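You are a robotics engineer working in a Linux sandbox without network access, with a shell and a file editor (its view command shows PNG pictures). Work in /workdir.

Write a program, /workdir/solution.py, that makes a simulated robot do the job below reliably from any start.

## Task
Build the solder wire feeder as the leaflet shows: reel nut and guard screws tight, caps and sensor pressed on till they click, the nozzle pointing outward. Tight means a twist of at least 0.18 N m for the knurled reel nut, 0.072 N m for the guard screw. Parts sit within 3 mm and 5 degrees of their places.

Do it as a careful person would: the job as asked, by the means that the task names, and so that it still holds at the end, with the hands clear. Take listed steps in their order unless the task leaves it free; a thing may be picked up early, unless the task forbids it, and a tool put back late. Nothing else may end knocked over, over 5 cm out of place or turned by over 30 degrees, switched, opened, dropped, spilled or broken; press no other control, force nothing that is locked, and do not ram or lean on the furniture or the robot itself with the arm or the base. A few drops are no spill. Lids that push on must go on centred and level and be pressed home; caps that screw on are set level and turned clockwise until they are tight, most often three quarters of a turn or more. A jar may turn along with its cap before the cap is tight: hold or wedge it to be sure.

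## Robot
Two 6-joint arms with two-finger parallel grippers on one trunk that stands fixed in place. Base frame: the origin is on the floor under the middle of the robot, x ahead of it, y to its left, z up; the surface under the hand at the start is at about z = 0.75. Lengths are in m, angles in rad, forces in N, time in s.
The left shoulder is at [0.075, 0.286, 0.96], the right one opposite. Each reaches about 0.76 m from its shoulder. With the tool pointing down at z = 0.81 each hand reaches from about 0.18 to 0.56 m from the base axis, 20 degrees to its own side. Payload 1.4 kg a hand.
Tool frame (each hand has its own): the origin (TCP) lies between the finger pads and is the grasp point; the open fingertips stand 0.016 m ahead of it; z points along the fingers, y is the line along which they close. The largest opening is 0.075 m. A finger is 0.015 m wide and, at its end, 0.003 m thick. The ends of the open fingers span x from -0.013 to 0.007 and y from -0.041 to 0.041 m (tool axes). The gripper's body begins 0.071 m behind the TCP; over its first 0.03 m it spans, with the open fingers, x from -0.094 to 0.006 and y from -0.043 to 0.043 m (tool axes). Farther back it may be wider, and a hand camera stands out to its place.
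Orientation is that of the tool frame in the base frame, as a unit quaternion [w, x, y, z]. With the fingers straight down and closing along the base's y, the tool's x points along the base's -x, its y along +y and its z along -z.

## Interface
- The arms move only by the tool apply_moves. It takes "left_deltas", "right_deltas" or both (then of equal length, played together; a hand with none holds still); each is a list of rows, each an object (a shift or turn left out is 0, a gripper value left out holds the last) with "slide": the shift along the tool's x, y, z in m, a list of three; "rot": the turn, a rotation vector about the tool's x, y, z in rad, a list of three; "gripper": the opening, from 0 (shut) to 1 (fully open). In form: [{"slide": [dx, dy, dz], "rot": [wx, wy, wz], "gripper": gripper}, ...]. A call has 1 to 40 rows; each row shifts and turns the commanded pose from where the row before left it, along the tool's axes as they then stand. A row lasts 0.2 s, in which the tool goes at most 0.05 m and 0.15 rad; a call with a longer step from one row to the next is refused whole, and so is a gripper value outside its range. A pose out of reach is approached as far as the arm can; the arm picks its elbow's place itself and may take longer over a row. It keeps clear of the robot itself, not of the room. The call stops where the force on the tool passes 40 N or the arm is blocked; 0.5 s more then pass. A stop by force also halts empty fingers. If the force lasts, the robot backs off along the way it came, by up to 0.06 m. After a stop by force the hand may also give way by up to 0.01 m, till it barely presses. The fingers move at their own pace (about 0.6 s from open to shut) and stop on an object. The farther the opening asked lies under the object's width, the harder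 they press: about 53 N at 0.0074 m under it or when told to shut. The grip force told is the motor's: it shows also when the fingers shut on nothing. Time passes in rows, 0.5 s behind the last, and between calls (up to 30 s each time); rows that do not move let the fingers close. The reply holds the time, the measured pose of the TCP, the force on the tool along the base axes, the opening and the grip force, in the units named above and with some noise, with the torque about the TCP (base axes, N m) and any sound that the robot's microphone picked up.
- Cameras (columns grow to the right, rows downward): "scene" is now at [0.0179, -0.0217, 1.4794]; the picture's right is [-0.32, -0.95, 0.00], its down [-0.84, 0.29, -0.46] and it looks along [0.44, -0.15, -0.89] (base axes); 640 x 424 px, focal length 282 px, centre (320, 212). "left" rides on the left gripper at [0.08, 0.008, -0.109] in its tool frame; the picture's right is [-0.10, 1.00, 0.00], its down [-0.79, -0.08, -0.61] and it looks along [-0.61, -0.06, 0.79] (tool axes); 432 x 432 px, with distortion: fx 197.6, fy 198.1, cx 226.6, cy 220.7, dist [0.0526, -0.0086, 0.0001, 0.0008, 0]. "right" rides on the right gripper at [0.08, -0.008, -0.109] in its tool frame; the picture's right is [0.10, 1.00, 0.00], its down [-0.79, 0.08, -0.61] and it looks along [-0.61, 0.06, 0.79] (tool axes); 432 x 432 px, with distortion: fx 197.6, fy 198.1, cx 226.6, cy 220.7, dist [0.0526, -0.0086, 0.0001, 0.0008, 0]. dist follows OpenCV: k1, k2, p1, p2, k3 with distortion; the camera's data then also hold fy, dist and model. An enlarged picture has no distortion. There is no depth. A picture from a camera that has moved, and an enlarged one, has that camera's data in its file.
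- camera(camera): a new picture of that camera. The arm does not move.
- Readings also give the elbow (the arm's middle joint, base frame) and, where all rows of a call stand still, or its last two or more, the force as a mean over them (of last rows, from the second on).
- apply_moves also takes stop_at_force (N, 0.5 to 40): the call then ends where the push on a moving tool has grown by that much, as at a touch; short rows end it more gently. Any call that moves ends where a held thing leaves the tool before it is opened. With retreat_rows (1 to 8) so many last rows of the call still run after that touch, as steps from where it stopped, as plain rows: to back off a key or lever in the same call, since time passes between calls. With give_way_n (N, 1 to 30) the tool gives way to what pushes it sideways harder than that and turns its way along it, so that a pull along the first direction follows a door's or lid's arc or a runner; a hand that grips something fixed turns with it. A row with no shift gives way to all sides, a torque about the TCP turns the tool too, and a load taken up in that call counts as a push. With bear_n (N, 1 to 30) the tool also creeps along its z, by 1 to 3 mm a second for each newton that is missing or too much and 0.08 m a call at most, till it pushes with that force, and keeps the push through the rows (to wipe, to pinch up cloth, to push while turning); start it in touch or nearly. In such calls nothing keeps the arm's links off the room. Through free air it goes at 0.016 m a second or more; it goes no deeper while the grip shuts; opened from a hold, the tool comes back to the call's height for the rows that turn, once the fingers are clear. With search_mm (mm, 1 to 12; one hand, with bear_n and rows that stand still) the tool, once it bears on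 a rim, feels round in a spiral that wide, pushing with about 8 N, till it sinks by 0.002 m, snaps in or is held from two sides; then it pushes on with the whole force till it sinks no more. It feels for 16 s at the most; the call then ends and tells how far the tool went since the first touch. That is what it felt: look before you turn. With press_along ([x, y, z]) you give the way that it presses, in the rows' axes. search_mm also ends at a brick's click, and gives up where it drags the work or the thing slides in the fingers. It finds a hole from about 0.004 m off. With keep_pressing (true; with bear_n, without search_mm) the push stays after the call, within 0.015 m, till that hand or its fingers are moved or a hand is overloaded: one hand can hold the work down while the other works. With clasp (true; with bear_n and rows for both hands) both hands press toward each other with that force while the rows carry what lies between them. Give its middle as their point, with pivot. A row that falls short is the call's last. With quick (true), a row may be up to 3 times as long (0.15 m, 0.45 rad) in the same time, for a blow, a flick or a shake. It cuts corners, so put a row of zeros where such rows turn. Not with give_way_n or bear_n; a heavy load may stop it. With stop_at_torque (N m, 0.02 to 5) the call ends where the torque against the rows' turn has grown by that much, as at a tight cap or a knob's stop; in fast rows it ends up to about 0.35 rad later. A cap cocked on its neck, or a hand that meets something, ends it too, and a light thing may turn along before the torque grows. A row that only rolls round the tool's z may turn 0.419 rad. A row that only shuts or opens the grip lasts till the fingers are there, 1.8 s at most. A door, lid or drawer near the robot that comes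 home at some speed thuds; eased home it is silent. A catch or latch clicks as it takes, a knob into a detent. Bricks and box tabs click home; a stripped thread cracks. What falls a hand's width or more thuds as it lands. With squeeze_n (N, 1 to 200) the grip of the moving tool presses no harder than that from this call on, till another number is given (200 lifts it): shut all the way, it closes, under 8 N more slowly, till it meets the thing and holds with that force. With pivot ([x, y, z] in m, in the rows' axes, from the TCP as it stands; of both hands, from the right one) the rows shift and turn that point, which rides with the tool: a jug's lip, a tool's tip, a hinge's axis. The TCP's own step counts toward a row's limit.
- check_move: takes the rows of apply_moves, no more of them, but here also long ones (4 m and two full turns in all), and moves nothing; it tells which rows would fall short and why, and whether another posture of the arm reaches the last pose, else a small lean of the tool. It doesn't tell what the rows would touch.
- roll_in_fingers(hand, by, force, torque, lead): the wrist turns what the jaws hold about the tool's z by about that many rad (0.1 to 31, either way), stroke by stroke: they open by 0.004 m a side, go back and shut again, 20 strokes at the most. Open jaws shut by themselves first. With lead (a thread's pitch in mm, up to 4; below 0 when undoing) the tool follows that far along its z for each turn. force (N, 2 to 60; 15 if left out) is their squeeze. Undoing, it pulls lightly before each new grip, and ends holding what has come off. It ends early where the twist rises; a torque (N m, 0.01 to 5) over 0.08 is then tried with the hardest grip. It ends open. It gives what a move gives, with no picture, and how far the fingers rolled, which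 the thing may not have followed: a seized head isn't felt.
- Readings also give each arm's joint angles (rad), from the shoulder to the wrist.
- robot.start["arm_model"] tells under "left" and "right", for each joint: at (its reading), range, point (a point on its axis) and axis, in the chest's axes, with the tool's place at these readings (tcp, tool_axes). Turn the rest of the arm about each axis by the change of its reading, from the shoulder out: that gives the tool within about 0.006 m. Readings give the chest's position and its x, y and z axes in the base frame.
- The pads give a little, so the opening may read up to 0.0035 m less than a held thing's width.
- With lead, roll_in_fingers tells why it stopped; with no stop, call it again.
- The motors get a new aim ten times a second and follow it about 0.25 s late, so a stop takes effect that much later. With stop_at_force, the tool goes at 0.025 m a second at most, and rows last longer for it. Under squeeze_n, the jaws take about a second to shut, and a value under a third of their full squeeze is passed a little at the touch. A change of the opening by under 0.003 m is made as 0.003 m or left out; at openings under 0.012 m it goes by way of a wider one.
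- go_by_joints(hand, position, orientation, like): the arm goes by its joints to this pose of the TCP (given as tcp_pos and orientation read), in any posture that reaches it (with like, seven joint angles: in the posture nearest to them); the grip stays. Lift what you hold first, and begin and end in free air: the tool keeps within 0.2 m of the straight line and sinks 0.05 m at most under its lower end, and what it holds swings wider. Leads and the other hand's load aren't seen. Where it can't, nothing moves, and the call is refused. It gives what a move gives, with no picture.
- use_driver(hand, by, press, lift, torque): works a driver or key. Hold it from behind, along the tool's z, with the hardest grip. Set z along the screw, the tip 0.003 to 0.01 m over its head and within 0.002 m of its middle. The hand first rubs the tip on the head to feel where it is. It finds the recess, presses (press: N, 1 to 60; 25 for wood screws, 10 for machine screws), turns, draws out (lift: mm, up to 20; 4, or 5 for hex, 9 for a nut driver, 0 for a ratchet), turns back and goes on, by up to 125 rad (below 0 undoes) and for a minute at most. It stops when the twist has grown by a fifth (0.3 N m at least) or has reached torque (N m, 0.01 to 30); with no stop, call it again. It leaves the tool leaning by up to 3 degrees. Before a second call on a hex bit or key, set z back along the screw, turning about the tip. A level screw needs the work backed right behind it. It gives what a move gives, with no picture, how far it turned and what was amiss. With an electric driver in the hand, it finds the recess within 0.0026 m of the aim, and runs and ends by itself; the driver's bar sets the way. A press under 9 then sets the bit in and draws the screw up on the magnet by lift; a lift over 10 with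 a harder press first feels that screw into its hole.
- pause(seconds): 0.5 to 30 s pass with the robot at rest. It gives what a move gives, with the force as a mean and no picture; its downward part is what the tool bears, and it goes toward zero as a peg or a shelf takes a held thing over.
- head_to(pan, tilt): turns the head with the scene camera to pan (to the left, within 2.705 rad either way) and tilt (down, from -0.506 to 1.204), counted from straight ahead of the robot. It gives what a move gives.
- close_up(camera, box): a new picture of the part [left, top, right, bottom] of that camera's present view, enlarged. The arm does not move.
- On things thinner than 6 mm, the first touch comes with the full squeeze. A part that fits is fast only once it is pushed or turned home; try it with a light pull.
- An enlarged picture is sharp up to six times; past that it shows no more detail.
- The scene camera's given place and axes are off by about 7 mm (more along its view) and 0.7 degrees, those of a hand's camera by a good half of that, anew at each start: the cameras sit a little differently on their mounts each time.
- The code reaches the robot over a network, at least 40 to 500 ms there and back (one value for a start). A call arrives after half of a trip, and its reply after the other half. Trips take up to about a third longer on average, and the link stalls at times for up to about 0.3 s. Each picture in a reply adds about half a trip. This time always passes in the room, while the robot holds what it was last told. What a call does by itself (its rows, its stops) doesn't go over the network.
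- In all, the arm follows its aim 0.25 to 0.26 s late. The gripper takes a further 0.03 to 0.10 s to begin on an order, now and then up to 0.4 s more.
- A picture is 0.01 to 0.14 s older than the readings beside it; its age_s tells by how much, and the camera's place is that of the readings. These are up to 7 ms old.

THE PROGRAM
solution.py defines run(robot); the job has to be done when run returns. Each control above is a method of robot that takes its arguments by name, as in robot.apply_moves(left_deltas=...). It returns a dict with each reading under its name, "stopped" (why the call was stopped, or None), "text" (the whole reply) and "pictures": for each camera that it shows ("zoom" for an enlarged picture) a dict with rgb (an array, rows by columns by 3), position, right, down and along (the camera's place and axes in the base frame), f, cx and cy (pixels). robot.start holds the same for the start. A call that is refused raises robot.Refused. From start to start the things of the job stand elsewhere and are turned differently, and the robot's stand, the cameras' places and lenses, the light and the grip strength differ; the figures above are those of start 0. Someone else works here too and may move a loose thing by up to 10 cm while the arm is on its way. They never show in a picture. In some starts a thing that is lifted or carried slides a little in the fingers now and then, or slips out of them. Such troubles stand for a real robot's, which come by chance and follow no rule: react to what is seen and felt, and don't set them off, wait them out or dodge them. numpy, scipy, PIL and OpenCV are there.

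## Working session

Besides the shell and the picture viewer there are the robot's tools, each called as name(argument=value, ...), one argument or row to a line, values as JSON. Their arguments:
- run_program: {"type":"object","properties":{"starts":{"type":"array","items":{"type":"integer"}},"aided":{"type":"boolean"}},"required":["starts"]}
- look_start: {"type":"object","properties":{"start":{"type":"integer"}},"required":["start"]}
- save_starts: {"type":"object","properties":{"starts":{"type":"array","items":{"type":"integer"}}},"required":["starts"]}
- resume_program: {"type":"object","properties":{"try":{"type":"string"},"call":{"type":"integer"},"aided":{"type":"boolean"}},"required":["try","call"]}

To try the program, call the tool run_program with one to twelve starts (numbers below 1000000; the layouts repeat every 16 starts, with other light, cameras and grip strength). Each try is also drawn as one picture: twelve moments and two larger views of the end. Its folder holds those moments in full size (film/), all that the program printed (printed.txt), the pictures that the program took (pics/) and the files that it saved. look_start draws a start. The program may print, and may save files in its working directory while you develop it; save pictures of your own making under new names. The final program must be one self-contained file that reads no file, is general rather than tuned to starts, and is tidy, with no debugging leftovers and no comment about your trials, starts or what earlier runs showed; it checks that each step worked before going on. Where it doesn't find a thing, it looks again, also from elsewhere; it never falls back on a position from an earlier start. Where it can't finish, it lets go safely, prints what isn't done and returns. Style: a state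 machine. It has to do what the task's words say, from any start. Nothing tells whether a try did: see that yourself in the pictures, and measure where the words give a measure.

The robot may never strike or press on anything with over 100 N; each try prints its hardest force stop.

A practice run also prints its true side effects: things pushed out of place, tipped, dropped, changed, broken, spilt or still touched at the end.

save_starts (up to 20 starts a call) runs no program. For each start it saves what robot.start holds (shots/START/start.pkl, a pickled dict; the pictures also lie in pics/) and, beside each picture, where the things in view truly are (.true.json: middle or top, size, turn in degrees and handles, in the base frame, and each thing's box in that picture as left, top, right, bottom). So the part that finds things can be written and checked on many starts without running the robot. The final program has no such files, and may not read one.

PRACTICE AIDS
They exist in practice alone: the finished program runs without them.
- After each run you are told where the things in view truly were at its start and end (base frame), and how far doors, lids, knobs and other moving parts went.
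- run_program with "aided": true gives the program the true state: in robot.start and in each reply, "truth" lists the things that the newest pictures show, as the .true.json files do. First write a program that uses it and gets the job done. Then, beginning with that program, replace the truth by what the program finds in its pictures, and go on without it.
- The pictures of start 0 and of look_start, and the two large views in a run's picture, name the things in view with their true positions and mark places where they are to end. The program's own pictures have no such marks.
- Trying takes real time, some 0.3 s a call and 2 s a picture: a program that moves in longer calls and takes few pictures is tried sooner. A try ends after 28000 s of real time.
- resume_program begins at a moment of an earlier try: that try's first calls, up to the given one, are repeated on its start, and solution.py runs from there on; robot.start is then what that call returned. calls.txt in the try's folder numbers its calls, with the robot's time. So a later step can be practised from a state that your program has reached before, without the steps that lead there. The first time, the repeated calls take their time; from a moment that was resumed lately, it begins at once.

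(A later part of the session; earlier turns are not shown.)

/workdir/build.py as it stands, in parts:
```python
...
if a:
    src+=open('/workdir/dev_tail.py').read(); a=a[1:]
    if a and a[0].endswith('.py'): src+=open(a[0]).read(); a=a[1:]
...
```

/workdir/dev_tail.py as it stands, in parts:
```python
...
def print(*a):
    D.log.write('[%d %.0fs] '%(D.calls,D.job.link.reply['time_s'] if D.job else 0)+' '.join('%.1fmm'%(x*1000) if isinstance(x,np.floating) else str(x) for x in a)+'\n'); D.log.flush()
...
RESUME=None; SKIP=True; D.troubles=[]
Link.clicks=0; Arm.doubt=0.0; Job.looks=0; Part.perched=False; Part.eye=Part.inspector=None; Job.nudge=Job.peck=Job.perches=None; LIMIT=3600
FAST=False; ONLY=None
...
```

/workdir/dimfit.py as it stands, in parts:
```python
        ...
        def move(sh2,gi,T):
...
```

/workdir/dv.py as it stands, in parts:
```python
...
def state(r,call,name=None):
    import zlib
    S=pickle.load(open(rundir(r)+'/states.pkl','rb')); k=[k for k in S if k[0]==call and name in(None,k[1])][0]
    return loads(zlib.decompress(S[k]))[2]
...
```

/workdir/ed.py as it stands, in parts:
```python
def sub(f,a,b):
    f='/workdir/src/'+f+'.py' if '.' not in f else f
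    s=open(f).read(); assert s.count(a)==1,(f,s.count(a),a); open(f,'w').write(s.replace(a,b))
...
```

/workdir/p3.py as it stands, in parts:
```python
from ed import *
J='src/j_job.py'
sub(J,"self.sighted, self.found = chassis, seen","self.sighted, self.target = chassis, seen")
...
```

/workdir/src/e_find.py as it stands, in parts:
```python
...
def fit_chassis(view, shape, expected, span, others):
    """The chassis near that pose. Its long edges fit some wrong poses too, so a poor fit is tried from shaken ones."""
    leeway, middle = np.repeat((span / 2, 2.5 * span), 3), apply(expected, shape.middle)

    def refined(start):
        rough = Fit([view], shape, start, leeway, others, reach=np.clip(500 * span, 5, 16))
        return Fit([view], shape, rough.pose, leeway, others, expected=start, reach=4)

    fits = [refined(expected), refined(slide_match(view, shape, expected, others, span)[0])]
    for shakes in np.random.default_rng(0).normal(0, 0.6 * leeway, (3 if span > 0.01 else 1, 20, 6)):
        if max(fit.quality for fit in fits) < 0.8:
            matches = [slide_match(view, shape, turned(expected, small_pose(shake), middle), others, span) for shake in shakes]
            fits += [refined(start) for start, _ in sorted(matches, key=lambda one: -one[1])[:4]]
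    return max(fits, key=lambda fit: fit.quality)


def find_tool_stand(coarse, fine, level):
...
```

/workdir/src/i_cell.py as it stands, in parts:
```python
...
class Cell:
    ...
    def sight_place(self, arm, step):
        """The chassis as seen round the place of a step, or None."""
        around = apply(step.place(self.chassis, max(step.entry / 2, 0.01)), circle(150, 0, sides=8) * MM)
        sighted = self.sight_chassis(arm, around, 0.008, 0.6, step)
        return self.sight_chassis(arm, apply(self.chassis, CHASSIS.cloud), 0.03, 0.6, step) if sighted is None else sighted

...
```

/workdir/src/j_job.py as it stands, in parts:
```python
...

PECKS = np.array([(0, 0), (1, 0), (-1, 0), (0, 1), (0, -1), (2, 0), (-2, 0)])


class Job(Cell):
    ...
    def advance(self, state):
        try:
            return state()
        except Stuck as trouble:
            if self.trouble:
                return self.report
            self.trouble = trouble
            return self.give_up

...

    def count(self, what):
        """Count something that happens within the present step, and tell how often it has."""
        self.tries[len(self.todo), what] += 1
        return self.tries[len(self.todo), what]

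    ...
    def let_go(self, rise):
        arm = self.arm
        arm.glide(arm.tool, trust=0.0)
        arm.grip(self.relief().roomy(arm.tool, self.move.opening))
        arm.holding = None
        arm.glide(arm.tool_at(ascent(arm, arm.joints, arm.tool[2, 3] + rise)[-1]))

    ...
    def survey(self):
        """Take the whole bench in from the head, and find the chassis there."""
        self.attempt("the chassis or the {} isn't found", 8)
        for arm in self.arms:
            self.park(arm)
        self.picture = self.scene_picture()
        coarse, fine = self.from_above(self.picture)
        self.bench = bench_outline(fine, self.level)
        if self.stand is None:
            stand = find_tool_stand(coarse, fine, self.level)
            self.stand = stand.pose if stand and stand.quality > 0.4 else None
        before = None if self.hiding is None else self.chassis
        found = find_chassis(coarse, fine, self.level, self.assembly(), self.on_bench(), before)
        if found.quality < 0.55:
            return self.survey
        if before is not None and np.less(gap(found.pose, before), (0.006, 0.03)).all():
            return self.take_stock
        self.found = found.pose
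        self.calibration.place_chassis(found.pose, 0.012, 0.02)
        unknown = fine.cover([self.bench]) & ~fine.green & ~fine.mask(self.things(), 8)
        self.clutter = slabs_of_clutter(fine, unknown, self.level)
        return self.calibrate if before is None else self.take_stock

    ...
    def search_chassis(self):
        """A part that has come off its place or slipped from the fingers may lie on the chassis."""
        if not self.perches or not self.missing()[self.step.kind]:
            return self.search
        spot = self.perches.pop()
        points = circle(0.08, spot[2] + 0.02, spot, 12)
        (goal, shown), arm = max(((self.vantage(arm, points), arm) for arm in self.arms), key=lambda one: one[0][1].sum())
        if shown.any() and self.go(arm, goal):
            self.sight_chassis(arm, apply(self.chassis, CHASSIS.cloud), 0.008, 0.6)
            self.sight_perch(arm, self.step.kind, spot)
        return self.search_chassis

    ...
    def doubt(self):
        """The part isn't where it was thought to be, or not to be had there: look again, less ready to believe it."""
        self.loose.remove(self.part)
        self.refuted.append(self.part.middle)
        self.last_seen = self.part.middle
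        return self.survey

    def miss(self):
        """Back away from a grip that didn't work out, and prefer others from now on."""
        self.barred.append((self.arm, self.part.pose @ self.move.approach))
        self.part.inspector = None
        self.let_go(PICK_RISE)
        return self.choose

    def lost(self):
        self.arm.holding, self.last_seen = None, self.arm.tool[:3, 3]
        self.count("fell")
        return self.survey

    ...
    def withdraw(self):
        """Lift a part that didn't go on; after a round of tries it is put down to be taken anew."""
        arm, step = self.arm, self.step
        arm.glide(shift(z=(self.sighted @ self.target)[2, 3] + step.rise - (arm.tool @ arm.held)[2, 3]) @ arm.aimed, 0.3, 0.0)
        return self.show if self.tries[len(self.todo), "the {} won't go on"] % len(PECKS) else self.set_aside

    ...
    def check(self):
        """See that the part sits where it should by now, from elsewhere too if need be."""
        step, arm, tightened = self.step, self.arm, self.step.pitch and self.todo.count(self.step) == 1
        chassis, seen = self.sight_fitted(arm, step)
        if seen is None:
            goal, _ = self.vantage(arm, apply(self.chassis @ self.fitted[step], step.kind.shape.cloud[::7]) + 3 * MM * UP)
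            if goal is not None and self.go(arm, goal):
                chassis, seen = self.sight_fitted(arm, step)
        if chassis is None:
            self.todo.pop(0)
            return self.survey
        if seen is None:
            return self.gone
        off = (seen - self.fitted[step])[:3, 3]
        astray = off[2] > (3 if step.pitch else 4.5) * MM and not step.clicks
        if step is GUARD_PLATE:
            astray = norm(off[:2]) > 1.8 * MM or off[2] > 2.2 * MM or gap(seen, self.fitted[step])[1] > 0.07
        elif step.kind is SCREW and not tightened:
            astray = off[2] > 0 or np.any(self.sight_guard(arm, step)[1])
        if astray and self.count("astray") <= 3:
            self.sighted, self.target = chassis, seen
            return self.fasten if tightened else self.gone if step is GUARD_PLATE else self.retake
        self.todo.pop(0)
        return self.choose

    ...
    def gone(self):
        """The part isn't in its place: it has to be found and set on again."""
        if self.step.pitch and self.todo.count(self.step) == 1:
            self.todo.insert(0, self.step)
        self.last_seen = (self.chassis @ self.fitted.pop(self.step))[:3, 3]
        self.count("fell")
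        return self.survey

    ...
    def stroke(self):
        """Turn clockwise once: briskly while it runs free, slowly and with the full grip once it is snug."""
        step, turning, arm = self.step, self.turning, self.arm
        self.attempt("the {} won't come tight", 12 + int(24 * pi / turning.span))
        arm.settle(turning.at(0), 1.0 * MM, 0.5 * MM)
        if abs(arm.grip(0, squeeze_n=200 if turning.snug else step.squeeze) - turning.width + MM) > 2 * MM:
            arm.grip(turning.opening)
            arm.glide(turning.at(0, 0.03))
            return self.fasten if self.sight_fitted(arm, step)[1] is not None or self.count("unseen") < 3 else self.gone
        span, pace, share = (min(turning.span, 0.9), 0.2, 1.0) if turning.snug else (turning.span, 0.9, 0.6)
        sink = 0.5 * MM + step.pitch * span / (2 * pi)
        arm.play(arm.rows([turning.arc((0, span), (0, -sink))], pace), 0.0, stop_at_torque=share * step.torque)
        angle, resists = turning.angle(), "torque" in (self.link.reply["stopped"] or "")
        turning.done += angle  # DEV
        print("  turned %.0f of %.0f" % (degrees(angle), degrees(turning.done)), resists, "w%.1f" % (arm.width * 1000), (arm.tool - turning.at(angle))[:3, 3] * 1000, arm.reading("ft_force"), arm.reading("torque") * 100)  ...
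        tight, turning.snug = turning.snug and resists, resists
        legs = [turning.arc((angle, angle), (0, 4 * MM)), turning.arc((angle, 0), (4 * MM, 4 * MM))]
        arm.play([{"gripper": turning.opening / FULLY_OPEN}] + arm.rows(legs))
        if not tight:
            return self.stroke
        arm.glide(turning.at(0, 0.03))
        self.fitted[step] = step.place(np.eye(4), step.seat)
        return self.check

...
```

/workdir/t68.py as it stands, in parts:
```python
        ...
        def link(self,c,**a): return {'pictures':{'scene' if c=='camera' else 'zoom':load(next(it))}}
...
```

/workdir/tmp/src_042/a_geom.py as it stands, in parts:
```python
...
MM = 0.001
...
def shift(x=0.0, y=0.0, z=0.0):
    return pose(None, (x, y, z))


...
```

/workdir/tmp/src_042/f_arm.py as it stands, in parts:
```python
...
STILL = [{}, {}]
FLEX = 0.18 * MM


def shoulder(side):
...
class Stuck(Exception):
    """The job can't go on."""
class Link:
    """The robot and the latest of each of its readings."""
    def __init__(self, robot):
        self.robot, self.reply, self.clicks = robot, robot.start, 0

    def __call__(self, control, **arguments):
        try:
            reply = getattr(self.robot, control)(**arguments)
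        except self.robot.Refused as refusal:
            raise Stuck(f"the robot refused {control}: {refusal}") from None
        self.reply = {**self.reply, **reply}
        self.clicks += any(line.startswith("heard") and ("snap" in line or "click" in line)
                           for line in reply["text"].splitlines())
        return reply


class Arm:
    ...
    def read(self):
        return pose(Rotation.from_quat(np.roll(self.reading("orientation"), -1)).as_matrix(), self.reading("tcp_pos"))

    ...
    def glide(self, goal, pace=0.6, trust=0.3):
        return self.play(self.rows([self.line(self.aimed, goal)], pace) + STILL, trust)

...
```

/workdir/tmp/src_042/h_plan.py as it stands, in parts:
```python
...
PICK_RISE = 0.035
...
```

```bash
cd /workdir && export OMP_NUM_THREADS=1 && cat > p71.py <<'E'
from ed import *
sub('e_find','if max(fit.quality for fit in fits) < 0.8:','if max(fit.quality for fit in fits) < 0.78:')
sub('i_cell','around, 0.008, 0.6, step)','around, 0.008, 0.5, step)')
sub('j_job','CHASSIS.cloud), 0.008, 0.6)','CHASSIS.cloud), 0.008, 0.5)')
sub('f_arm','''        self.robot, self.reply, self.clicks = robot, robot.start, 0
''','''        self.robot, self.reply, self.clicks, self.bumps = robot, robot.start, 0, 0

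    def stopped_by(self, cause):
        return cause in (self.reply.get("stopped") or "")
''')
sub('f_arm','''        self.clicks += any(''','''        self.bumps += self.stopped_by(OVERLOAD)
        self.clicks += any(''')
sub('f_arm','''FLEX = 0.18 * MM
''','''FLEX = 0.18 * MM
OVERLOAD = "passed its limit"
''')
sub('j_job','''"torque" in (self.link.reply["stopped"] or "")''','''self.link.stopped_by("torque")''')
sub('j_job','''(2, 0), (-2, 0)])
''','''(2, 0), (-2, 0)])
MOST_BUMPS, MOST_SECONDS = 3, 3600
''')
sub('j_job','''        try:
            return state()
''','''        try:
            if self.todo and not self.trouble and self.link.bumps > MOST_BUMPS:
                raise Stuck("the arm keeps running into something")
            if self.todo and not self.trouble and self.link.reply["time_s"] > MOST_SECONDS:
                raise Stuck("the job is taking too long")
            return state()
''')
sub('j_job','''        if self.stand is None:
            stand = find_tool_stand(coarse, fine, self.level)
            self.stand = stand.pose if stand and stand.quality > 0.4 else None
''','''        stand = find_tool_stand(coarse, fine, self.level)
        if stand and stand.quality > (0.4 if self.stand is None else 0.75):
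            self.stand = stand.pose
''')
sub('j_job','''        """Back away from a grip that didn't work out, and prefer others from now on."""
        self.barred.append((self.arm, self.part.pose @ self.move.approach))
        self.part.inspector = None
        self.let_go(PICK_RISE)
        return self.choose
''','''        """Back away from a grip that didn't work out, and prefer others from now on; after a bump, look round again."""
        self.tell("The grip on the {} didn't work out")
        self.barred.append((self.arm, self.part.pose @ self.move.approach))
        self.part.inspector, bumped = None, self.link.stopped_by(OVERLOAD)
        self.let_go(PICK_RISE)
        return self.survey if bumped else self.choose
''')
sub('j_job','''    def count(self, what):''','''    def tell(self, news):
        print(f"{self.link.reply['time_s']:5.0f} s  {news.format(self.step.kind.name)}.")

    def tick_off(self):
        self.tell("The {} is tight" if self.step.pitch and self.todo.count(self.step) == 1 else "The {} is on")
        self.todo.pop(0)

    def count(self, what):''')
s=open('src/j_job.py').read()
a,b=s.split('    def count(self, what):'); assert b.count('self.todo.pop(0)')==3
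open('src/j_job.py','w').write(a+'    def count(self, what):'+b.replace('self.todo.pop(0)','self.tick_off()'))
sub('j_job','''        self.loose.remove(self.part)
        self.refuted''','''        self.tell("The {} isn't to be had where it was seen")
        self.loose.remove(self.part)
        self.refuted''')
sub('j_job','''    def lost(self):
''','''    def lost(self):
        self.tell("The {} has slipped from the fingers")
''')
sub('j_job','''        """The part isn't in its place: it has to be found and set on again."""
''','''        """The part has to be found and set on again."""
        self.tell("The {} isn't in its place")
''')
sub('j_job','''        arm, step = self.arm, self.step
        arm.glide(shift(z=(self.sighted @ self.target)[2, 3] + step.rise''','''        self.tell("The {} hasn't gone on")
        arm, step = self.arm, self.step
        arm.glide(shift(z=(self.sighted @ self.target)[2, 3] + step.rise''')
sub('dev_tail.py','Link.clicks=0;','Link.clicks=0; Link.bumps=0;')
E
PYTHONPATH=. python p71.py && python build.py && cat src/a_geom.py src/h_plan.py; head -5 runs/042_start97/calls.txt
```

```text
2451 lines
from collections import Counter
from copy import copy
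from functools import cached_property, lru_cache, partial
from itertools import product

import cv2
import numpy as np
from numpy import cos, degrees, pi, radians, sin
from numpy.linalg import inv, norm
from scipy.spatial import ConvexHull
from scipy.spatial.transform import Rotation

MM = 0.001
UP = np.array([0.0, 0.0, 1.0])


# ---------------------------------------------------------------- poses

def rot(vector):
    return cv2.Rodrigues(np.asarray(vector, float))[0]


def rotvec(matrix):
    return Rotation.from_matrix(matrix[:3, :3]).as_rotvec()


def pose(turn=None, place=(0, 0, 0)):
    out = np.eye(4)
    out[:3, 3] = place
    if turn is not None:
        out[:3, :3] = turn
    return out


def shift(x=0.0, y=0.0, z=0.0):
    return pose(None, (x, y, z))


def about(axis, angle):
    """A turn about axis 0, 1 or 2; an array of angles gives a stack of poses."""
    out = np.zeros(np.shape(angle) + (4, 4)) + np.eye(4)
    i, j = (axis + 1) % 3, (axis + 2) % 3
    out[..., i, i] = out[..., j, j] = cos(angle)
    out[..., j, i], out[..., i, j] = sin(angle), -sin(angle)
    return out


rx, ry, rz = (partial(about, axis) for axis in range(3))


def apply(frame, points):
    """Points carried by a pose, or by each of a stack of poses."""
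    points = np.asarray(points, frame.dtype)
    place = frame[..., :3, 3] if points.ndim == 1 or frame.ndim == 2 else frame[..., None, :3, 3]
    return points @ frame[..., :3, :3].swapaxes(-1, -2) + place


def turned(frame, turn, point):
    """A pose turned about a point."""
    return shift(*point) @ turn @ shift(*-np.asarray(point)) @ frame


def unit(vector):
    return vector / (norm(vector, axis=-1, keepdims=True) + 1e-12)


def wrap(angle, period=2 * pi):
    return (angle + period / 2) % period - period / 2


def heading(vector):
    return np.arctan2(vector[..., 1], vector[..., 0])


def angle_between(a, b):
    return np.arccos(np.clip(unit(a) @ unit(b), -1, 1))


def turn_onto(a, b):
    """The least rotation that takes direction a to direction b."""
    axis = np.cross(a, b)
    return rot((unit(axis) if axis.any() else unit(np.cross(a, (1, 0, 0)))) * angle_between(a, b))


def blend(a, b, share):
    turn = a[:3, :3] @ rot(share * rotvec(a[:3, :3].T @ b[:3, :3]))
    return pose(turn, a[:3, 3] + share * (b[:3, 3] - a[:3, 3]))


def gap(a, b):
    """Distance and angle between two poses."""
    return norm(a[:3, 3] - b[:3, 3]), norm(rotvec(a[:3, :3].T @ b[:3, :3]))


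# ---------------------------------------------------------------- planning the moves of a part

TILTS = radians([-30, -20, -10, 0, 10, 20, 28, 35, 40, 44])
FINGER_GAP = 4.5 * MM
PICK_RISE = 0.035
STAGING_COST = 2.5


def pinch(centre, azimuth, tilt, tips, lean=0.0, opening=0.0):
    """Tool poses that have the ends of the pads about a point and the lowest fingertip at that height."""
    tool = rz(azimuth) @ rx(lean) @ pointing(0, tilt)
    across = np.clip(1.5 + 6.5 * np.asarray(tilt), -3, 6.3)[..., None] * MM
    tool[..., :3, 3] = centre - across * tool[..., :3, 0] - 15 * MM * tool[..., :3, 2]
    tool[..., 2, 3] += tips - apply(tool, fingers(opening, FINGERTIP))[..., 2].min(-1)
    return tool


class Grips:
    """The ways to hold a kind of part in one rest: tool poses in the part's frame, the widths held and their costs."""

    def __init__(self, kind, up):
        self.kind, self.up, self.rest = kind, up, kind.resting(up)
        tools, widths, tolls = [], [], []
        for rank, line, width, place in kind.closings(up, kind.holds):
            centre = apply(self.rest, place)
            tips = max(centre[2] - 5 * MM, 0.8 * MM)
            for side, tilt in product((pi / 2, -pi / 2), TILTS):
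                tool = inv(self.rest) @ pinch(centre, heading(self.rest[:3, :3] @ line) + side, tilt, tips)
                if not kind.shape.juts_into(apply(tool, fingers(width + 2 * MM))):
                    tools.append(tool)
                    widths.append(width)
                    tolls.append((0, 0.2, 1)[min(rank, 2)] + 4 * (kind is SCREW) * max(tilt - 0.35, 0))
        self.poses, self.widths, self.tolls = np.array(tools).reshape(-1, 4, 4), np.array(widths), np.array(tolls)

    def set_down(self, up):
        """Which grips can stand the part in that rest, and the part's poses as they let go, leaning if need be."""
        rest, chosen, leaning = self.kind.resting(up), [], []
        for index, tool in enumerate(rest @ self.poses):
            tilt = np.arctan2(-tool[2, 0], -tool[2, 2])
            lean = tilt - np.clip(tilt, TILTS[0], max(TILTS[-1], 0.7 + tool[2, 3] / 0.15))
            frame = pose(rot(lean * tool[:3, 1])) @ rest
            if abs(tool[2, 1]) < 0.05 and abs(lean) < 0.6 * self.kind.steadiness(up, tool[:3, 1]) + 1e-3:
                chosen.append(index)
                leaning.append(grounded(self.kind.shape, frame, 0.0))
        return np.array(chosen, int), np.array(leaning).reshape(-1, 4, 4)


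class Move:
    """One carry: the arm, its grip, and where the part goes; rest is how it will lie if that is on the bench.

    askew is a pose from which the fingers take the part at a slant, so that it shifts as they close."""

    def __init__(self, cost, arm=None, grip=None, width=0.0, goal=None, rest=None, askew=None):
        self.cost, self.arm, self.grip, self.width = cost, arm, grip, width
        self.goal, self.rest, self.askew = goal, rest, askew

    @property
    def opening(self):
        return self.width + 2 * FINGER_GAP

    @property
    def approach(self):
        return self.grip if self.askew is None else self.askew


class Planner:
    """Finds the next carry that brings a part to one of its goals, by way of spots on the bench where needed.

    barred lists the poses, as (arm, tool pose), at which something has gone wrong."""

    def __init__(self, arms, relief, kind, goals, rise, spots, barred=()):
        self.arms, self.relief, self.kind, self.goals, self.rise = arms, relief, kind, goals, rise
        self.spots, self.barred = spots, barred

    def bar(self, arm, tools):
        """What each pose costs for being like one that has gone wrong."""
        return sum(1.5 * (norm(tools[..., :3, 3] - tool[:3, 3], axis=-1) < 0.02) * (norm(tools - tool, axis=(-2, -1)) < 0.5)
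                   for other, tool in self.barred if other is arm)

    def cost(self, arm, tools, opening, rise):
        return self.relief.cost(arm, tools, opening, rise) + self.bar(arm, tools)

    def costs(self, arm, frames, grips, rise, chosen=slice(None)):
        """Per frame of the part and per grip."""
        tools, widths = frames @ grips.poses[chosen], grips.widths[chosen]
        cost = np.full(tools.shape[:2], np.inf)
        for width in np.unique(widths):
            same = widths == width
            cost[:, same] = self.cost(arm, tools[:, same], width + 2 * FINGER_GAP, rise)
        return cost + grips.tolls[chosen] / 2 + 0.25 * np.arccos(-tools[..., 2, 2].clip(-1, 1))

    def mounting(self, arm, grips):
        """Per grip, the best move that ends at a goal."""
        if not len(self.goals):
            return [Move(np.inf)] * len(grips.poses)
        cost = self.costs(arm, self.goals[:, None], grips, self.rise)
        tilts = np.arccos(-(self.goals[0] @ grips.poses)[:, 2, 2].clip(-1, 1))
        cost += self.kind.tilt_cost * tilts ** 2 + self.want_of_turn(cost)
        return [Move(column.min(), arm, grip, width, self.goals[column.argmin()])
                for column, grip, width in zip(cost.T, grips.poses, grips.widths)]

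    def want_of_turn(self, cost):
        """What it costs at each goal that the hand can't turn on clockwise from there, as the nut needs."""
        return (self.kind is NUT) * np.mean([np.roll(cost, k, axis=0) > 3 for k in range(1, 10)], axis=0) * 3

    def places(self, up):
        same_all_round = self.kind.folds == ROUND and abs(up[2]) > 0.9
        yaws = rz(radians(np.arange(0, 1 if same_all_round else 60 if self.kind.folds == 6 else 360, 20)))
        return np.array([shift(*spot) @ yaw for spot in self.spots for yaw in yaws])

    def plan(self, frame):
        """The first move of the cheapest way from that pose."""
        ups = self.kind.rests_from(frame[2, :3])
        grips = [Grips(self.kind, up) for up in ups]
        onward = {(arm, 0): self.mounting(arm, grips[0]) for arm in self.arms}
        here = {arm: self.costs(arm, frame[None, None], grips[0], PICK_RISE)[0] for arm in self.arms}

        def best():
            cost, move = min(((cost + move.cost, move) for arm in self.arms
                              for cost, move in zip(here[arm], onward[arm, 0])),
                             key=lambda one: one[0], default=(np.inf, Move(np.inf)))
            return Move(cost, move.arm, move.grip, move.width, move.goal, move.rest)

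        if best().cost > STAGING_COST + 1 and len(self.spots):
            onward.update({(arm, k): self.mounting(arm, grips[k]) for arm in self.arms for k in range(1, len(ups))})
            self.add_staging(grips, onward)
        return best()

    def add_staging(self, grips, onward):
        """Improve the moves onward from each grip by those that set the part down and take it anew."""
        places = [self.places(one.up) for one in grips]
        take = {(arm, k): self.costs(arm, (places[k] @ one.rest)[:, None], one, PICK_RISE)
                for arm in self.arms for k, one in enumerate(grips)}
        puts = []
        for (k, one), (j, other) in product(enumerate(grips), repeat=2):
            chosen, leaning = one.set_down(other.up)
            if len(chosen) and (j == k or other.up[2] > one.up[2] + 0.1):
                lean = np.arccos((leaning[:, 2, :3] @ other.up).clip(-1, 1))
                for arm in self.arms:
                    cost = take[arm, k] if j == k else self.costs(arm, places[j][:, None] @ leaning, one, PICK_RISE, chosen)
                    puts.append((arm, k, j, chosen, leaning, cost + STAGING_COST + 2 * lean))
        for _ in range(3):
            worth = [np.min([(take[arm, k] + [move.cost for move in onward[arm, k]]).min(1, initial=np.inf)
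                             for arm in self.arms], axis=0) for k in range(len(grips))]
            for arm, k, j, chosen, leaning, cost in puts:
                for index, frame, column in zip(chosen, leaning, cost.T + worth[j]):
                    if column.min() < onward[arm, k][index].cost:
                        place = places[j][column.argmin()]
                        onward[arm, k][index] = Move(column.min(), arm, grips[k].poses[index], grips[k].widths[index],
                                                     place @ frame, place @ grips[j].rest)

    def snatch(self, frame, whole):
        """The best grip that merely gets the part out of an awkward place: askew, leaning, or so far to one side
        that a finger sweeps the part in.

        whole is the relief with the part itself in it."""
        random, moves = np.random.default_rng(len(self.barred)), [Move(np.inf)]
        closings = self.kind.closings(self.kind.rests_from(frame[2, :3])[0], self.kind.makeshifts + self.kind.holds)
        heights = apply(frame, self.kind.shape.cloud)[:, 2]
        level, height, count = heights.min(), np.ptp(heights), 100000 // len(closings)
        for (rank, line, width, place), spare in product(closings, np.array([-3, 2, 9, 22, 40]) * MM):
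            centre, opening = apply(frame, place), min(width + spare + 2 * FINGER_GAP, FULLY_OPEN)
            azimuth = heading(frame[:3, :3] @ line) + random.choice((pi / 2, -pi / 2), count)
            yaw, lean = random.normal(0, (0.4, 0.2), (count, 2)).T
            tilt = random.uniform(TILTS[0] - 0.1, TILTS[-1] + 0.1, count).clip(TILTS[0], TILTS[-1])
            tips = level + 0.8 * MM + 0.6 * height * random.random(count) ** 2
            aside = random.uniform(-1, 1, count) * max((opening - width) / 2 - FINGER_GAP, 0)
            tools = pinch(centre + aside[:, None] * apply(rz(azimuth + yaw), Y), azimuth + yaw, tilt, tips, lean, opening)
            upper = (tips - level + ((opening + width) / 2 + abs(aside)) * sin(abs(lean))) / height
            toll = 2 * abs(yaw) + 3 * abs(lean) + 6 * upper ** 2 + 40 * abs(aside)
            sound = (upper < 0.62) & (abs(yaw) < 0.8)
            for closing in np.arange(width, opening, 5 * MM):
                sound[sound] = ~self.relief.hit(apply(tools[sound], fingers(closing, FINGERTIP)), 1)
            for arm in self.arms:
                cost = toll + np.where(sound, self.bar(arm, tools), np.inf)
                cost[sound] += whole.cost(arm, tools[sound], opening, PICK_RISE)
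                k = cost.argmin()
                grip = inv(frame) @ pinch(centre, azimuth[k], tilt[k], tips[k])
                moves.append(Move(cost[k] + 2 * STAGING_COST + 0.3 * rank + (12 * spare if spare > 0 else 0.5), arm, grip, width + spare,
                                  askew=inv(frame) @ tools[k]))
        return min(moves, key=lambda move: move.cost)

    def mount_as_held(self, move):
        """The best move to a goal with the part as it now sits in the fingers."""
        arm, grip = move.arm, inv(move.arm.held)
        tools = self.goals @ grip
        cost = self.cost(arm, shift(z=2 * MM) @ tools, move.opening, self.rise)
        cost += self.want_of_turn(cost) + [gap(tool, move.goal @ move.grip)[1] for tool in tools]
        return Move(cost.min(), arm, grip, move.width, self.goals[cost.argmin()])

    def put_down(self, move, up):
        """The best move that sets the part on the bench as it now sits in the fingers; it lay with that axis up."""
        arm, shape, moves = move.arm, self.kind.shape, [Move(np.inf)]
        places = np.array([shift(*spot) @ yaw for spot in self.spots for yaw in rz(radians(np.arange(0, 360, 20)))])
        for tilt, rest in product(TILTS, self.kind.rests_from(up)) if len(places) else ():
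            tool = pointing(0, tilt)
            cloud, middle = apply(tool @ arm.held, shape.cloud), apply(tool @ arm.held, shape.middle)
            low = min(cloud[:, 2].min(), apply(tool, FINGER)[:, 2].min() - MM)
            tools = places @ shift(-middle[0], -middle[1], -low) @ tool
            cost = self.cost(arm, tools, move.opening, PICK_RISE) + 4 * norm(tools[:, :3, 3] - arm.tool[:3, 3], axis=1)
            goal = tools[cost.argmin()] @ arm.held
            lying = turned(goal, pose(turn_onto(goal[:3, :3] @ rest, UP)), apply(goal, shape.middle))
            lying = grounded(shape, lying, self.relief.level)
            moves.append(Move(cost.min() + 8 * gap(goal, lying)[1], arm, inv(arm.held), move.width, goal, lying))
        return min(moves, key=lambda one: one.cost)


class Turning:
    """The longest clockwise stroke that an arm can make, at one tilt, about the vertical through a point."""

    def __init__(self, arm, relief, point, width, tilt):
        self.arm, self.point, self.width, self.tool = arm, point, width, pinch(2 * MM * UP, 0, tilt, 0)
        self.opening, self.snug = width + 2 * FINGER_GAP, False
        self.done = 0.0  # DEV
        step = radians(5)
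        azimuths = -step * np.arange(72)
        free = relief.cost(arm, shift(*point + 4.5 * MM * UP) @ rz(azimuths) @ self.tool, self.opening, 0.025) < 2.5
        runs = [np.argmin(np.r_[np.roll(free, -k), False]) for k in range(72)]
        reach = step * (max(runs) - 1)
        self.span = min(reach - 2 * step, radians(200))
        self.first = azimuths[np.argmax(runs)] - (reach - self.span) / 2
        self.worth = self.span - abs(tilt) if self.span > 0.3 else -np.inf

    def at(self, angle, rise=0.0):
        return shift(*self.point + rise * UP) @ rz(self.first - angle) @ self.tool

    def angle(self):
        """How far into the stroke the hand stands."""
        return wrap(self.first - heading((self.arm.tool @ inv(self.tool))[:, 0]) - self.span / 2) + self.span / 2

    def arc(self, angles, rises):
        return self.arm.nearest(np.array([self.at(*place) for place in zip(np.linspace(*angles, 24), np.linspace(*rises, 24))]))


def free_spots(relief, bench, radius, count=12):
    """Places on the bench with room for a part, spread over where the hands work best."""
    x, y = np.meshgrid(np.arange(0.22, 0.53, 0.01), np.arange(-0.56, 0.5, 0.01))
    spots = np.c_[x.ravel(), y.ravel(), 0 * x.ravel() + relief.level]
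    taken = relief.layers[6] > relief.level + MM
    room = cv2.distanceTransform(np.uint8(~taken), cv2.DIST_L2, 5) * relief.CELLS[6]
    room = room[tuple(np.int32((spots[:, :2] - relief.CORNER) / relief.CELLS[6]).T)] - radius
    inland = np.array([cv2.pointPolygonTest(np.float32(bench[:, :2]), spot[:2], True) for spot in spots]) - radius
    worth = room.clip(None, 0.05) + inland.clip(None, 0.06) / 2 - norm((spots[:, :2] - (0.3, 0)) * (0.3, 0.1), axis=1)
    worth[(room < 0.008) | (inland < 0.02)] = -np.inf
    chosen = []
    while len(chosen) < count and worth.max() > -np.inf:
        chosen.append(spots[worth.argmax()])
        worth[norm(spots - chosen[-1], axis=1) < 0.07] = -np.inf
    return chosen


1 3.2 s apply_moves
2 4.4 s head_to
3 4.5 s close_up
4 4.7 s close_up
5 5.1 s close_up
```

```bash
cd /workdir && cat src/d_models.py; python - <<'E'
import ast,re,collections,builtins
s=open('/workdir/solution.py').read(); T=ast.parse(s)
words=collections.Counter(re.findall(r'[A-Za-z_]\w*',s))
for n in ast.walk(T):
    if isinstance(n,(ast.FunctionDef,ast.ClassDef)) and words[n.name]<2: print('unused def',n.name)
    if isinstance(n,ast.FunctionDef):
        st=[m.id for m in ast.walk(n) if isinstance(m,ast.Name) and isinstance(m.ctx,ast.Store)]+[a.arg for a in n.args.args]
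        ld={m.id for m in ast.walk(n) if isinstance(m,ast.Name) and isinstance(m.ctx,ast.Load)}
        for x in set(st)-ld-{'_','self'}: print('unused local',n.name,x)
for n in T.body:
    if isinstance(n,ast.Assign):
        for m in ast.walk(n.targets[0]):
            if isinstance(m,ast.Name) and words[m.id]<2: print('unused global',m.id)
    if isinstance(n,(ast.Import,ast.ImportFrom)):
        for a in n.names:
            if words[a.asname or a.name]<2: print('unused import',a.name)
st={m.attr for m in ast.walk(T) if isinstance(m,ast.Attribute) and isinstance(m.ctx,ast.Store)}; ld={m.attr for m in ast.walk(T) if isinstance(m,ast.Attribute) and isinstance(m.ctx,ast.Load)}
print('unused attrs',st-ld)
defined={m.id for m in ast.walk(T) if isinstance(m,ast.Name) and isinstance(m.ctx,ast.Store)}|{m.name for m in ast.walk(T) if isinstance(m,(ast.FunctionDef,ast.ClassDef,ast.ExceptHandler))}|{m.arg for m in ast.walk(T) if isinstance(m,ast.arg)}|{(m.asname or m.name) for m in ast.walk(T) if isinstance(m,ast.alias)}|set(dir(builtins))
print('undefined',{m.id for m in ast.walk(T) if isinstance(m,ast.Name)}-defined)
print([(i+1,len(l)) for i,l in enumerate(s.split('\n')) if len(l)>125])
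E
```

```text
# ---------------------------------------------------------------- the kit (mm)

DECK = 46
SPINDLE, CONNECTOR, INLET_POCKET, NOZZLE_POCKET = (-76, 0), (-24, 0), (10, 0), (84, 0)
ROUND_SHAFT, HEX_SHAFT = (46, -12.3), (46, 12.3)
POSTS = (46, -36), (46, 36)


def chassis_shape():
    solids = [np.vstack([rectangle(230, 96, DECK - 0.8, corner=5), rectangle(228.4, 94.4, DECK, corner=4.2)]),
              cylinder(28, DECK, DECK + 2, SPINDLE), cylinder(16, DECK, DECK + 54.5, SPINDLE, 1),
              cylinder(8, DECK + 52.5, DECK + 66, SPINDLE, 1), block(7.7, 13.6, DECK, DECK + 8, CONNECTOR, 0.8)]
    marks = [rectangle(16.2, 24.2, DECK, at) for at in (INLET_POCKET, NOZZLE_POCKET)]
    marks.append(circle(6, DECK + 66.01, SPINDLE))
    for shaft, post in zip((ROUND_SHAFT, HEX_SHAFT), POSTS):
        solids += [cylinder(14, DECK, DECK + 4, shaft), cylinder(7, DECK, DECK + 23.5, shaft, 1),
                   np.vstack([circle(10, DECK, post), cylinder(10, DECK, DECK + 32.5, post, 1)])]
        marks += [circle(5.3, DECK + 32.5, post), circle(5, DECK + 23.5, shaft)]
    return Shape(solids, marks, [block(226, 92, 0, DECK - 2)], spacing=1.5)


def finger_shape(side):
    """One finger in the tool frame, with the jaws shut."""
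    seam = [(-30.1, 0.7, -10.8), (4.8, 0.7, -10.8), (5.2, 2, -10.8), (5.2, 7.7, -10.8), (-26.1, 5.7, -10.8)]
    tip = [(4.8, -0.1, 16), (-5.5, -0.1, 16), (5.1, 1.3, 16.7), (5.1, 2.9, 16.7), (-5.5, 2.9, 16.1), (-18.5, 0.3, 4.2)]
    root = [(-52.7, 1.6, -40), (4.8, 1.6, -40), (5.2, 2.9, -40), (5.2, 19.8, -40), (-48.7, 13.8, -40)]
    return [np.array(seam + end) * (1, side, 1) + (3.7, 0, -1.5) for end in (tip, root)]


@lru_cache(64)
def jaws_shape(width):
    """The fingers at an opening in mm; their bases and the gripper's body only hide things."""
    bases = [np.vstack([rectangle(72, 18, -40, (-28, side * (width / 2 + 11))),
                        rectangle(72, 38, -56, (-28, side * (width / 2 + 19))),
                        rectangle(72, 60, -71, (-28, side * (width / 2 + 5)))]) for side in (1, -1)]
    shape = Shape([solid + (0, side * width / 2, 0) for side in (1, -1) for solid in finger_shape(side)],
                  hidden=bases + [block(102, 90, -110, -60, (-43, 0))], spacing=0.7)
    shape.keep((abs(shape.point[:, 2] + 12.3 * MM) > 1e-6) & (shape.point[:, 2] > -34 * MM))
    return shape


# Seen from the side, the fingers' rounded outline lies this far from where the hand's camera takes them to be.
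PROFILE_SHIFT = shift(1.1 * MM, 0, 0.7 * MM)


def ring_shape(diameter, height, bevel, *rims):
    marks = [circle(rim, height) for rim in rims] + [circle(rim, 0)[::-1] for rim in rims]
    return Shape([cylinder(diameter, 0, height, bevel=bevel)], marks)


def along_x(points, z):
    """Points given about the z axis, laid along a level axis at that height."""
    return apply(shift(0, 0, z) @ ry(pi / 2), points)


CHASSIS = chassis_shape()
DECK_PLATE = Shape([block(230, 96, DECK - 1, DECK)], spacing=3)
TOOL_STAND = Shape([block(70, 191, 0, 71, (0, -42)), block(42, 42, 117, 226, (0, 0), 4, 6),
                    cylinder(29, 95, 197, (0, -83), 5, 16), block(33, 83, 0, 18, (-100, -7), 1.5),
                    block(22, 111, 0, 2, (-100, -7))], spacing=2.5)


def upright(frame):
    return frame[2, 2] > 0.9


ROUND = 24
X, Y = np.eye(3)[:2]


class Kind:
    """A kind of part, upright on its origin.

    colour: typical log ratios of green to red, green to blue and brightness, against the bench's.
    folds: in how many turned places it looks and works the same.
    holds: the line along which the fingers close (None for any diameter), the width there and the place that
    comes 5 mm behind the fingertips; the best first.
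    rests: which of its axes may point up when it lies about, the usual one first.
    tilt_cost: how much it matters that the hand is upright when it is fitted.
    makeshifts: holds that only serve to get it out of an awkward place."""

    def __init__(self, name, shape, colour, folds, holds, rests=(UP, X), tilt_cost=2.0, makeshifts=()):
        self.name, self.shape, self.colour, self.folds = name, shape, np.array(colour), folds
        self.holds, self.makeshifts = ([(axis, width * MM, np.array(place) * MM) for axis, width, place in some]
                                       for some in (holds, makeshifts))
        self.ups, self.tilt_cost = [unit(np.array(up, float)) for up in rests], tilt_cost
        self.rests = [self.resting(up) for up in self.ups]

    def yaws(self, frame):
        """The turns to try when looking for it in that rest."""
        return radians(np.arange(0, 360 / self.folds - 4 if upright(frame) else 360, 6 if self.shape.radius > 0.05 else 12))

    def mismatch(self, colour):
        """How far a colour is from this kind's; about 1 is usual."""
        spread = (0.09, 0.09, 0.3) + 0.2 * abs(self.colour - (-0.47, -0.11, 0)) * (1, 1, 0)
        return norm((colour - self.colour) / spread)

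    def resting(self, up):
        """Its pose when it lies over the origin with that axis up."""
        frame = pose(turn_onto(up, UP)) @ shift(*-self.shape.middle)
        return shift(0, 0, -apply(frame, self.shape.cloud)[:, 2].min()) @ frame

    def lying_at(self, spot):
        """The poses to try when looking for it on a level spot."""
        return [shift(*spot) @ rz(yaw) @ rest for rest in self.rests for yaw in self.yaws(rest)]

    def nearest_turn(self, frame, other):
        """Of the poses that look the same as this one, that nearest to the other."""
        turn = frame[:3, :3].T @ other[:3, :3]
        spin = np.arctan2(turn[1, 0] - turn[0, 1], turn[0, 0] + turn[1, 1]) * (abs(frame[2, 2]) > 0.9)
        return frame @ rz(spin if self.folds == ROUND else spin - wrap(spin, 2 * pi / self.folds))

    def closings(self, up, holds):
        """Those of the holds, with their ranks, whose fingers close level when it lies in that rest."""
        diameters = apply(rz(radians(np.arange(0, 180, 15))), X) if abs(up[2]) > 0.9 else [unit(np.cross(up, UP))]
        return [(rank, line, width, place) for rank, (axis, width, place) in enumerate(holds)
                for line in (diameters if axis is None else [axis]) if abs(line @ up) < 0.25]

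    def steadiness(self, up, axis):
        """How far it can lean about a level axis in that rest and still fall back."""
        rest = self.resting(up)
        cloud = apply(rest, self.shape.cloud)
        foot = cloud[cloud[:, 2] < 0.3 * MM] @ np.cross(axis, UP)
        return np.arctan2(np.ptp(foot) / 2, apply(rest, self.shape.middle)[2])

    def rests_from(self, up):
        """The known rest nearest to that one, and those that it may be turned into on the way to upright."""
        now = max(self.ups, key=lambda other: other @ up)
        return [now] + [other for other in self.ups if other[2] > now[2] + 0.1]


def ring(name, shape, colour, depth, folds=ROUND, **more):
    diameter = (shape.high - shape.low)[0] / MM
    return Kind(name, shape, colour, folds, [(None, diameter, (0, 0, depth))], **more)


DISC = ring("brake disc", ring_shape(40.2, 8, 0.4, 18), (-0.83, 0.21, -0.13), 6.8)
COLLAR = ring("collar", ring_shape(32.2, 10, 0.6, 18), (-0.78, -0.78, 0), 7.2)
NUT = ring("reel nut", Shape([cylinder(27.6, 2, 15, bevel=0.5), cylinder(22, 0, 2)],
                             [circle(10.3, 15), circle(26.9, 15), circle(10.3, 0)[::-1]]), (-0.48, -0.15, -0.85), 9)
PINCH_ROLLER = ring("pinch roller", ring_shape(24, 12, 0.8, 9, 14.7), (-1.2, -0.05, -0.24), 7.5)
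DRIVE_ROLLER = ring("drive roller", Shape([cylinder(23.7, 0, 12, bevel=0.3)], [
    circle(11.8, 12, sides=6), circle(23.05, 12), circle(11.8, 0, sides=6)[::-1]]), (-0.63, 0.75, 0), 7.5, 6)
REEL = ring("reel", Shape([cylinder(56, 34, 36, bevel=0.3), cylinder(56, 0, 2, bevel=0.3), cylinder(47.5, 2, 34)],
                          [circle(18.2, 36), circle(18.2, 0)[::-1]]), (-0.48, -0.09, 0.7), 33)
CAP = ring("roller cap", Shape([np.vstack([circle(12.6, 0), circle(13.2, 0.3), circle(13.2, 8.9), circle(10.8, 10.1)])],
                               [circle(10.8, 10.1), circle(8.5, 0)[::-1]], spacing=0.7),
           (-0.47, -0.11, 0.58), 7.5, rests=(UP, X, -UP))
INLET = Kind("inlet guide", Shape([block(14, 22, 0, 28, bevel=1, corner=1)],
                                  [along_x(circle(diameter, side * 7)[::side], 18)
                                   for diameter, side in product((7, 2.2), (1, -1))], boxes=1), (-0.68, 1.25, 0), 2,
             [(X, 14, (0, 0, 19)), (Y, 22, (0, 0, 19)), (UP, 28, (0, 0, 14))], (UP, X, Y, -UP))
NOZZLE = Kind("nozzle", Shape([block(14, 22, 0, 28, bevel=1, corner=1),
                               along_x(np.vstack([circle(5.1, 10, sides=16), circle(2.4, 30, sides=16)]), 18)],
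                              hidden=[along_x(cylinder(9, 7, 10, sides=6), 18)], boxes=1), (-0.44, -0.12, -0.62), 1,
              [(Y, 22, (0, 0, 19)), (UP, 28, (0, 0, 14)), (X, 14, (0, 0, 28.5)), (X, 14, (0, 0, 6))],
              (UP, (-0.6, 0, 0.8), X, Y, -Y, (-0.35, 0, -0.94), -UP))
SENSOR = Kind("sensor", Shape([block(16, 28, 0, 11, bevel=0.7, corner=0.7)] +
                              [block(16, 10, 11, 22, (0, y), 1, 1) for y in (9, -9)],
                              [circle(3.2, 22.2, (0, y)) for y in (9, -9)], boxes=3), (-0.46, -0.14, 0.23), 2,
              [(X, 16, (0, 0, 11)), (Y, 28, (0, 0, 11)), (UP, 22, (0, 0, 11))], (X, UP, Y, -UP))
GUARD = Kind("guard", Shape([block(46, 92, 0, 8, bevel=0.3, corner=4.7)],
                            [rectangle(28, 44.4, 8), rectangle(28, 44.4, 0)[::-1]] +
                            [circle(5.4, 8, (0, y)) for y in (36, -36)] +
                            [circle(11, 0, (0, y))[::-1] for y in (36, -36)]), (-1.0, 0.72, 0.04), 2,
             [(X, 46, (0, 0, 7)), (Y, 23.8, (0, 34.1, 7)), (Y, 23.8, (0, -34.1, 7))], (UP, X, -UP))
SCREW = Kind("guard screw", Shape([np.vstack([circle(d, z, sides=16) for d, z in ((9.1, 12), (9.1, 14.9), (7.4, 16))]),
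                                   np.vstack([circle(3.3, 0), circle(4.9, 0.9), circle(4.9, 12)])],
                                  [circle(7.4, 16), circle(5.9, 16)], spacing=0.5,
                                  ridges=[circle(4.9, z, sides=16) for z in np.arange(1.4, 11.5, 0.4)]), (-0.36, -0.09, 0.06), ROUND,
             [(None, 9, (0, 0, 14.6)), (UP, 16.5, (0, 0, 8))], [(1, 0, 0.2), -UP], tilt_cost=0.6,
             makeshifts=[(None, 4.9, (0, 0, 4.5))])
SCREW_CORE = Shape([cylinder(7.3, 12, 15.6, sides=16), cylinder(3.3, 0.2, 12, sides=16)], spacing=5)


class Step:
    """A part's place on the chassis. Heights are those of its foot, in mm over the deck.

    It meets the chassis at entry, where it may be off by play, is let go at release and ends at seat: by itself,
    pressed till it clicks, or turned down a thread of that pitch to that torque with the fingertips just over floor."""

    def __init__(self, kind, at, entry, seat, play=1.8, clicks=False, release=None, floor=0, pitch=0.0, torque=0.0,
                 squeeze=0):
        self.kind, self.at, self.clicks, self.torque, self.squeeze = kind, at, clicks, torque, squeeze
        self.entry, self.seat, self.play, self.floor, self.pitch = np.multiply((entry, seat, play, floor, pitch), MM)
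        self.release = self.seat if release is None else release * MM
        self.shallow = self.entry - self.release < 3.5 * MM
        self.rise = (66 * MM if at == SPINDLE else self.entry) - self.release + 0.012 + min(kind.shape.high[0], 0.014)

    def place(self, chassis, height):
        return chassis @ shift(*np.multiply((*self.at, DECK), MM)) @ shift(z=height)

    def goals(self, chassis):
        return self.place(chassis, self.release) @ rz(np.arange(self.kind.folds) * 2 * pi / self.kind.folds)


GUARD_PLATE = Step(GUARD, (46, 0), 32.5, 30, 1.0)
SCREWS = [Step(SCREW, post, 38, 26, 0.7, release=34, floor=38, pitch=0.8, torque=0.12, squeeze=25) for post in POSTS]
REEL_NUT = Step(NUT, SPINDLE, 66, 56, 1.2, release=63, floor=65, pitch=1.25, torque=0.3, squeeze=15)
# The leaflet's order. A threaded part comes up twice: to be set on and to be tightened.
STEPS = [Step(PINCH_ROLLER, ROUND_SHAFT, 23.5, 4), Step(DRIVE_ROLLER, HEX_SHAFT, 23.5, 4, 1.2),
         Step(CAP, ROUND_SHAFT, 23.5, 16.5, 1.3, clicks=True), Step(CAP, HEX_SHAFT, 23.5, 16.5, 1.3, clicks=True),
         Step(SENSOR, CONNECTOR, 8, 0, 1.0, clicks=True), Step(INLET, INLET_POCKET, 0, -8),
         Step(NOZZLE, NOZZLE_POCKET, 0, -8), GUARD_PLATE, *SCREWS, *SCREWS,
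         Step(DISC, SPINDLE, 54.5, 2), Step(REEL, SPINDLE, 54.5, 10), Step(COLLAR, SPINDLE, 54.5, 46),
         REEL_NUT, REEL_NUT]
unused def run
unused def __call__
unused import degrees
unused attrs set()
undefined set()
[(608, 133), (693, 127), (784, 130), (1572, 137), (1624, 128), (1723, 126), (1839, 131), (2041, 126), (2241, 132), (2323, 126)]
```

```bash
cd /workdir && grep -rhoE "(stopped|STOP)[^|]{0,120}" runs/00*/printed.txt runs/01*/printed.txt runs/01*/log.txt 2>/dev/null | sed -E 's/[0-9.]+/N/g' | sort | uniq -c | sort -rn | head; grep -rhE "passed its limit" runs/0[012]*/*.txt | head -5 | cut -c1-200; for n in 608 693 784 1572 1624 1723 1839 2041 2241 2323; do sed -n ${n}p solution.py; done
```

```text
      3 stopped in row N (right hand): the torque grew by the amount asked; the commanded pose is now the measured one stopped in row 
      2 stopped: the grip shut on nothing
      1 stopped: the jaws are shut, and hold nothing
      1 stopped': None, 'text': 'right hand would fall short: row N (row N: joint N at its end (N is at the shoulder); short by N m
      1 stopped', 'text', 'time_s', 'left_tcp_pos', 'left_orientation', 'left_ft_force', 'left_mean force', 'left_torque', 'left_grippe
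      1 stopped in row N (right hand): the held thing left the tool; the commanded pose is now the measured one stopped in row N (right
      1 stopped in row N (right hand): the held thing left the tool; the commanded pose is now the measured one stopped in row N (rig
[31 89s]    apply_moves {} -> stops so far: 1, the hardest at 40 N | stopped in row 15 (right hand): the force on the tool passed its limit at 40 N (the readings are from after the stop)
[220 500s]    apply_moves {} -> stops so far: 1, the hardest at 40 N | stopped in row 1 (right hand): the force on the tool passed its limit at 40 N (the readings are from after the stop)
                                  ridges=[circle(4.9, z, sides=16) for z in np.arange(1.4, 11.5, 0.4)]), (-0.36, -0.09, 0.06), ROUND,
            matches = [slide_match(view, shape, turned(expected, small_pose(shake), middle), others, span) for shake in shakes]
    _, frame = best_cover(view, (0.65 - view.greenness) * beside, lambda near, place: near.mask([(SCREW.shape, place)]) / mm ** 2,
                moves.append(Move(cost[k] + 2 * STAGING_COST + 0.3 * rank + (12 * spare if spare > 0 else 0.5), arm, grip, width + spare,
        return self.arm.nearest(np.array([self.at(*place) for place in zip(np.linspace(*angles, 24), np.linspace(*rises, 24))]))
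        points = np.array([point for point in np.c_[x.ravel(), y.ravel(), 0 * x.ravel() + self.level] if within_reach(point)])
        for *place, swing in product(np.arange(0.24, 0.34, 0.03), np.arange(-0.25, 0.26, 0.03), (1.05, 1.1, 1.15), (-0.5, 0, 0.5)):
                if self.sight_chassis(arm, apply(self.chassis, CHASSIS.cloud), 0.02 if earlier else 0.045, proof) is not None:
        self.sighted, self.aside = self.sight_guard(arm, step) if step.kind is SCREW else (self.sight_place(arm, step), np.zeros(3))
        arm.glide(shift(z=(self.sighted @ self.target)[2, 3] + step.rise - (arm.tool @ arm.held)[2, 3]) @ arm.aimed, 0.3, 0.0)
```

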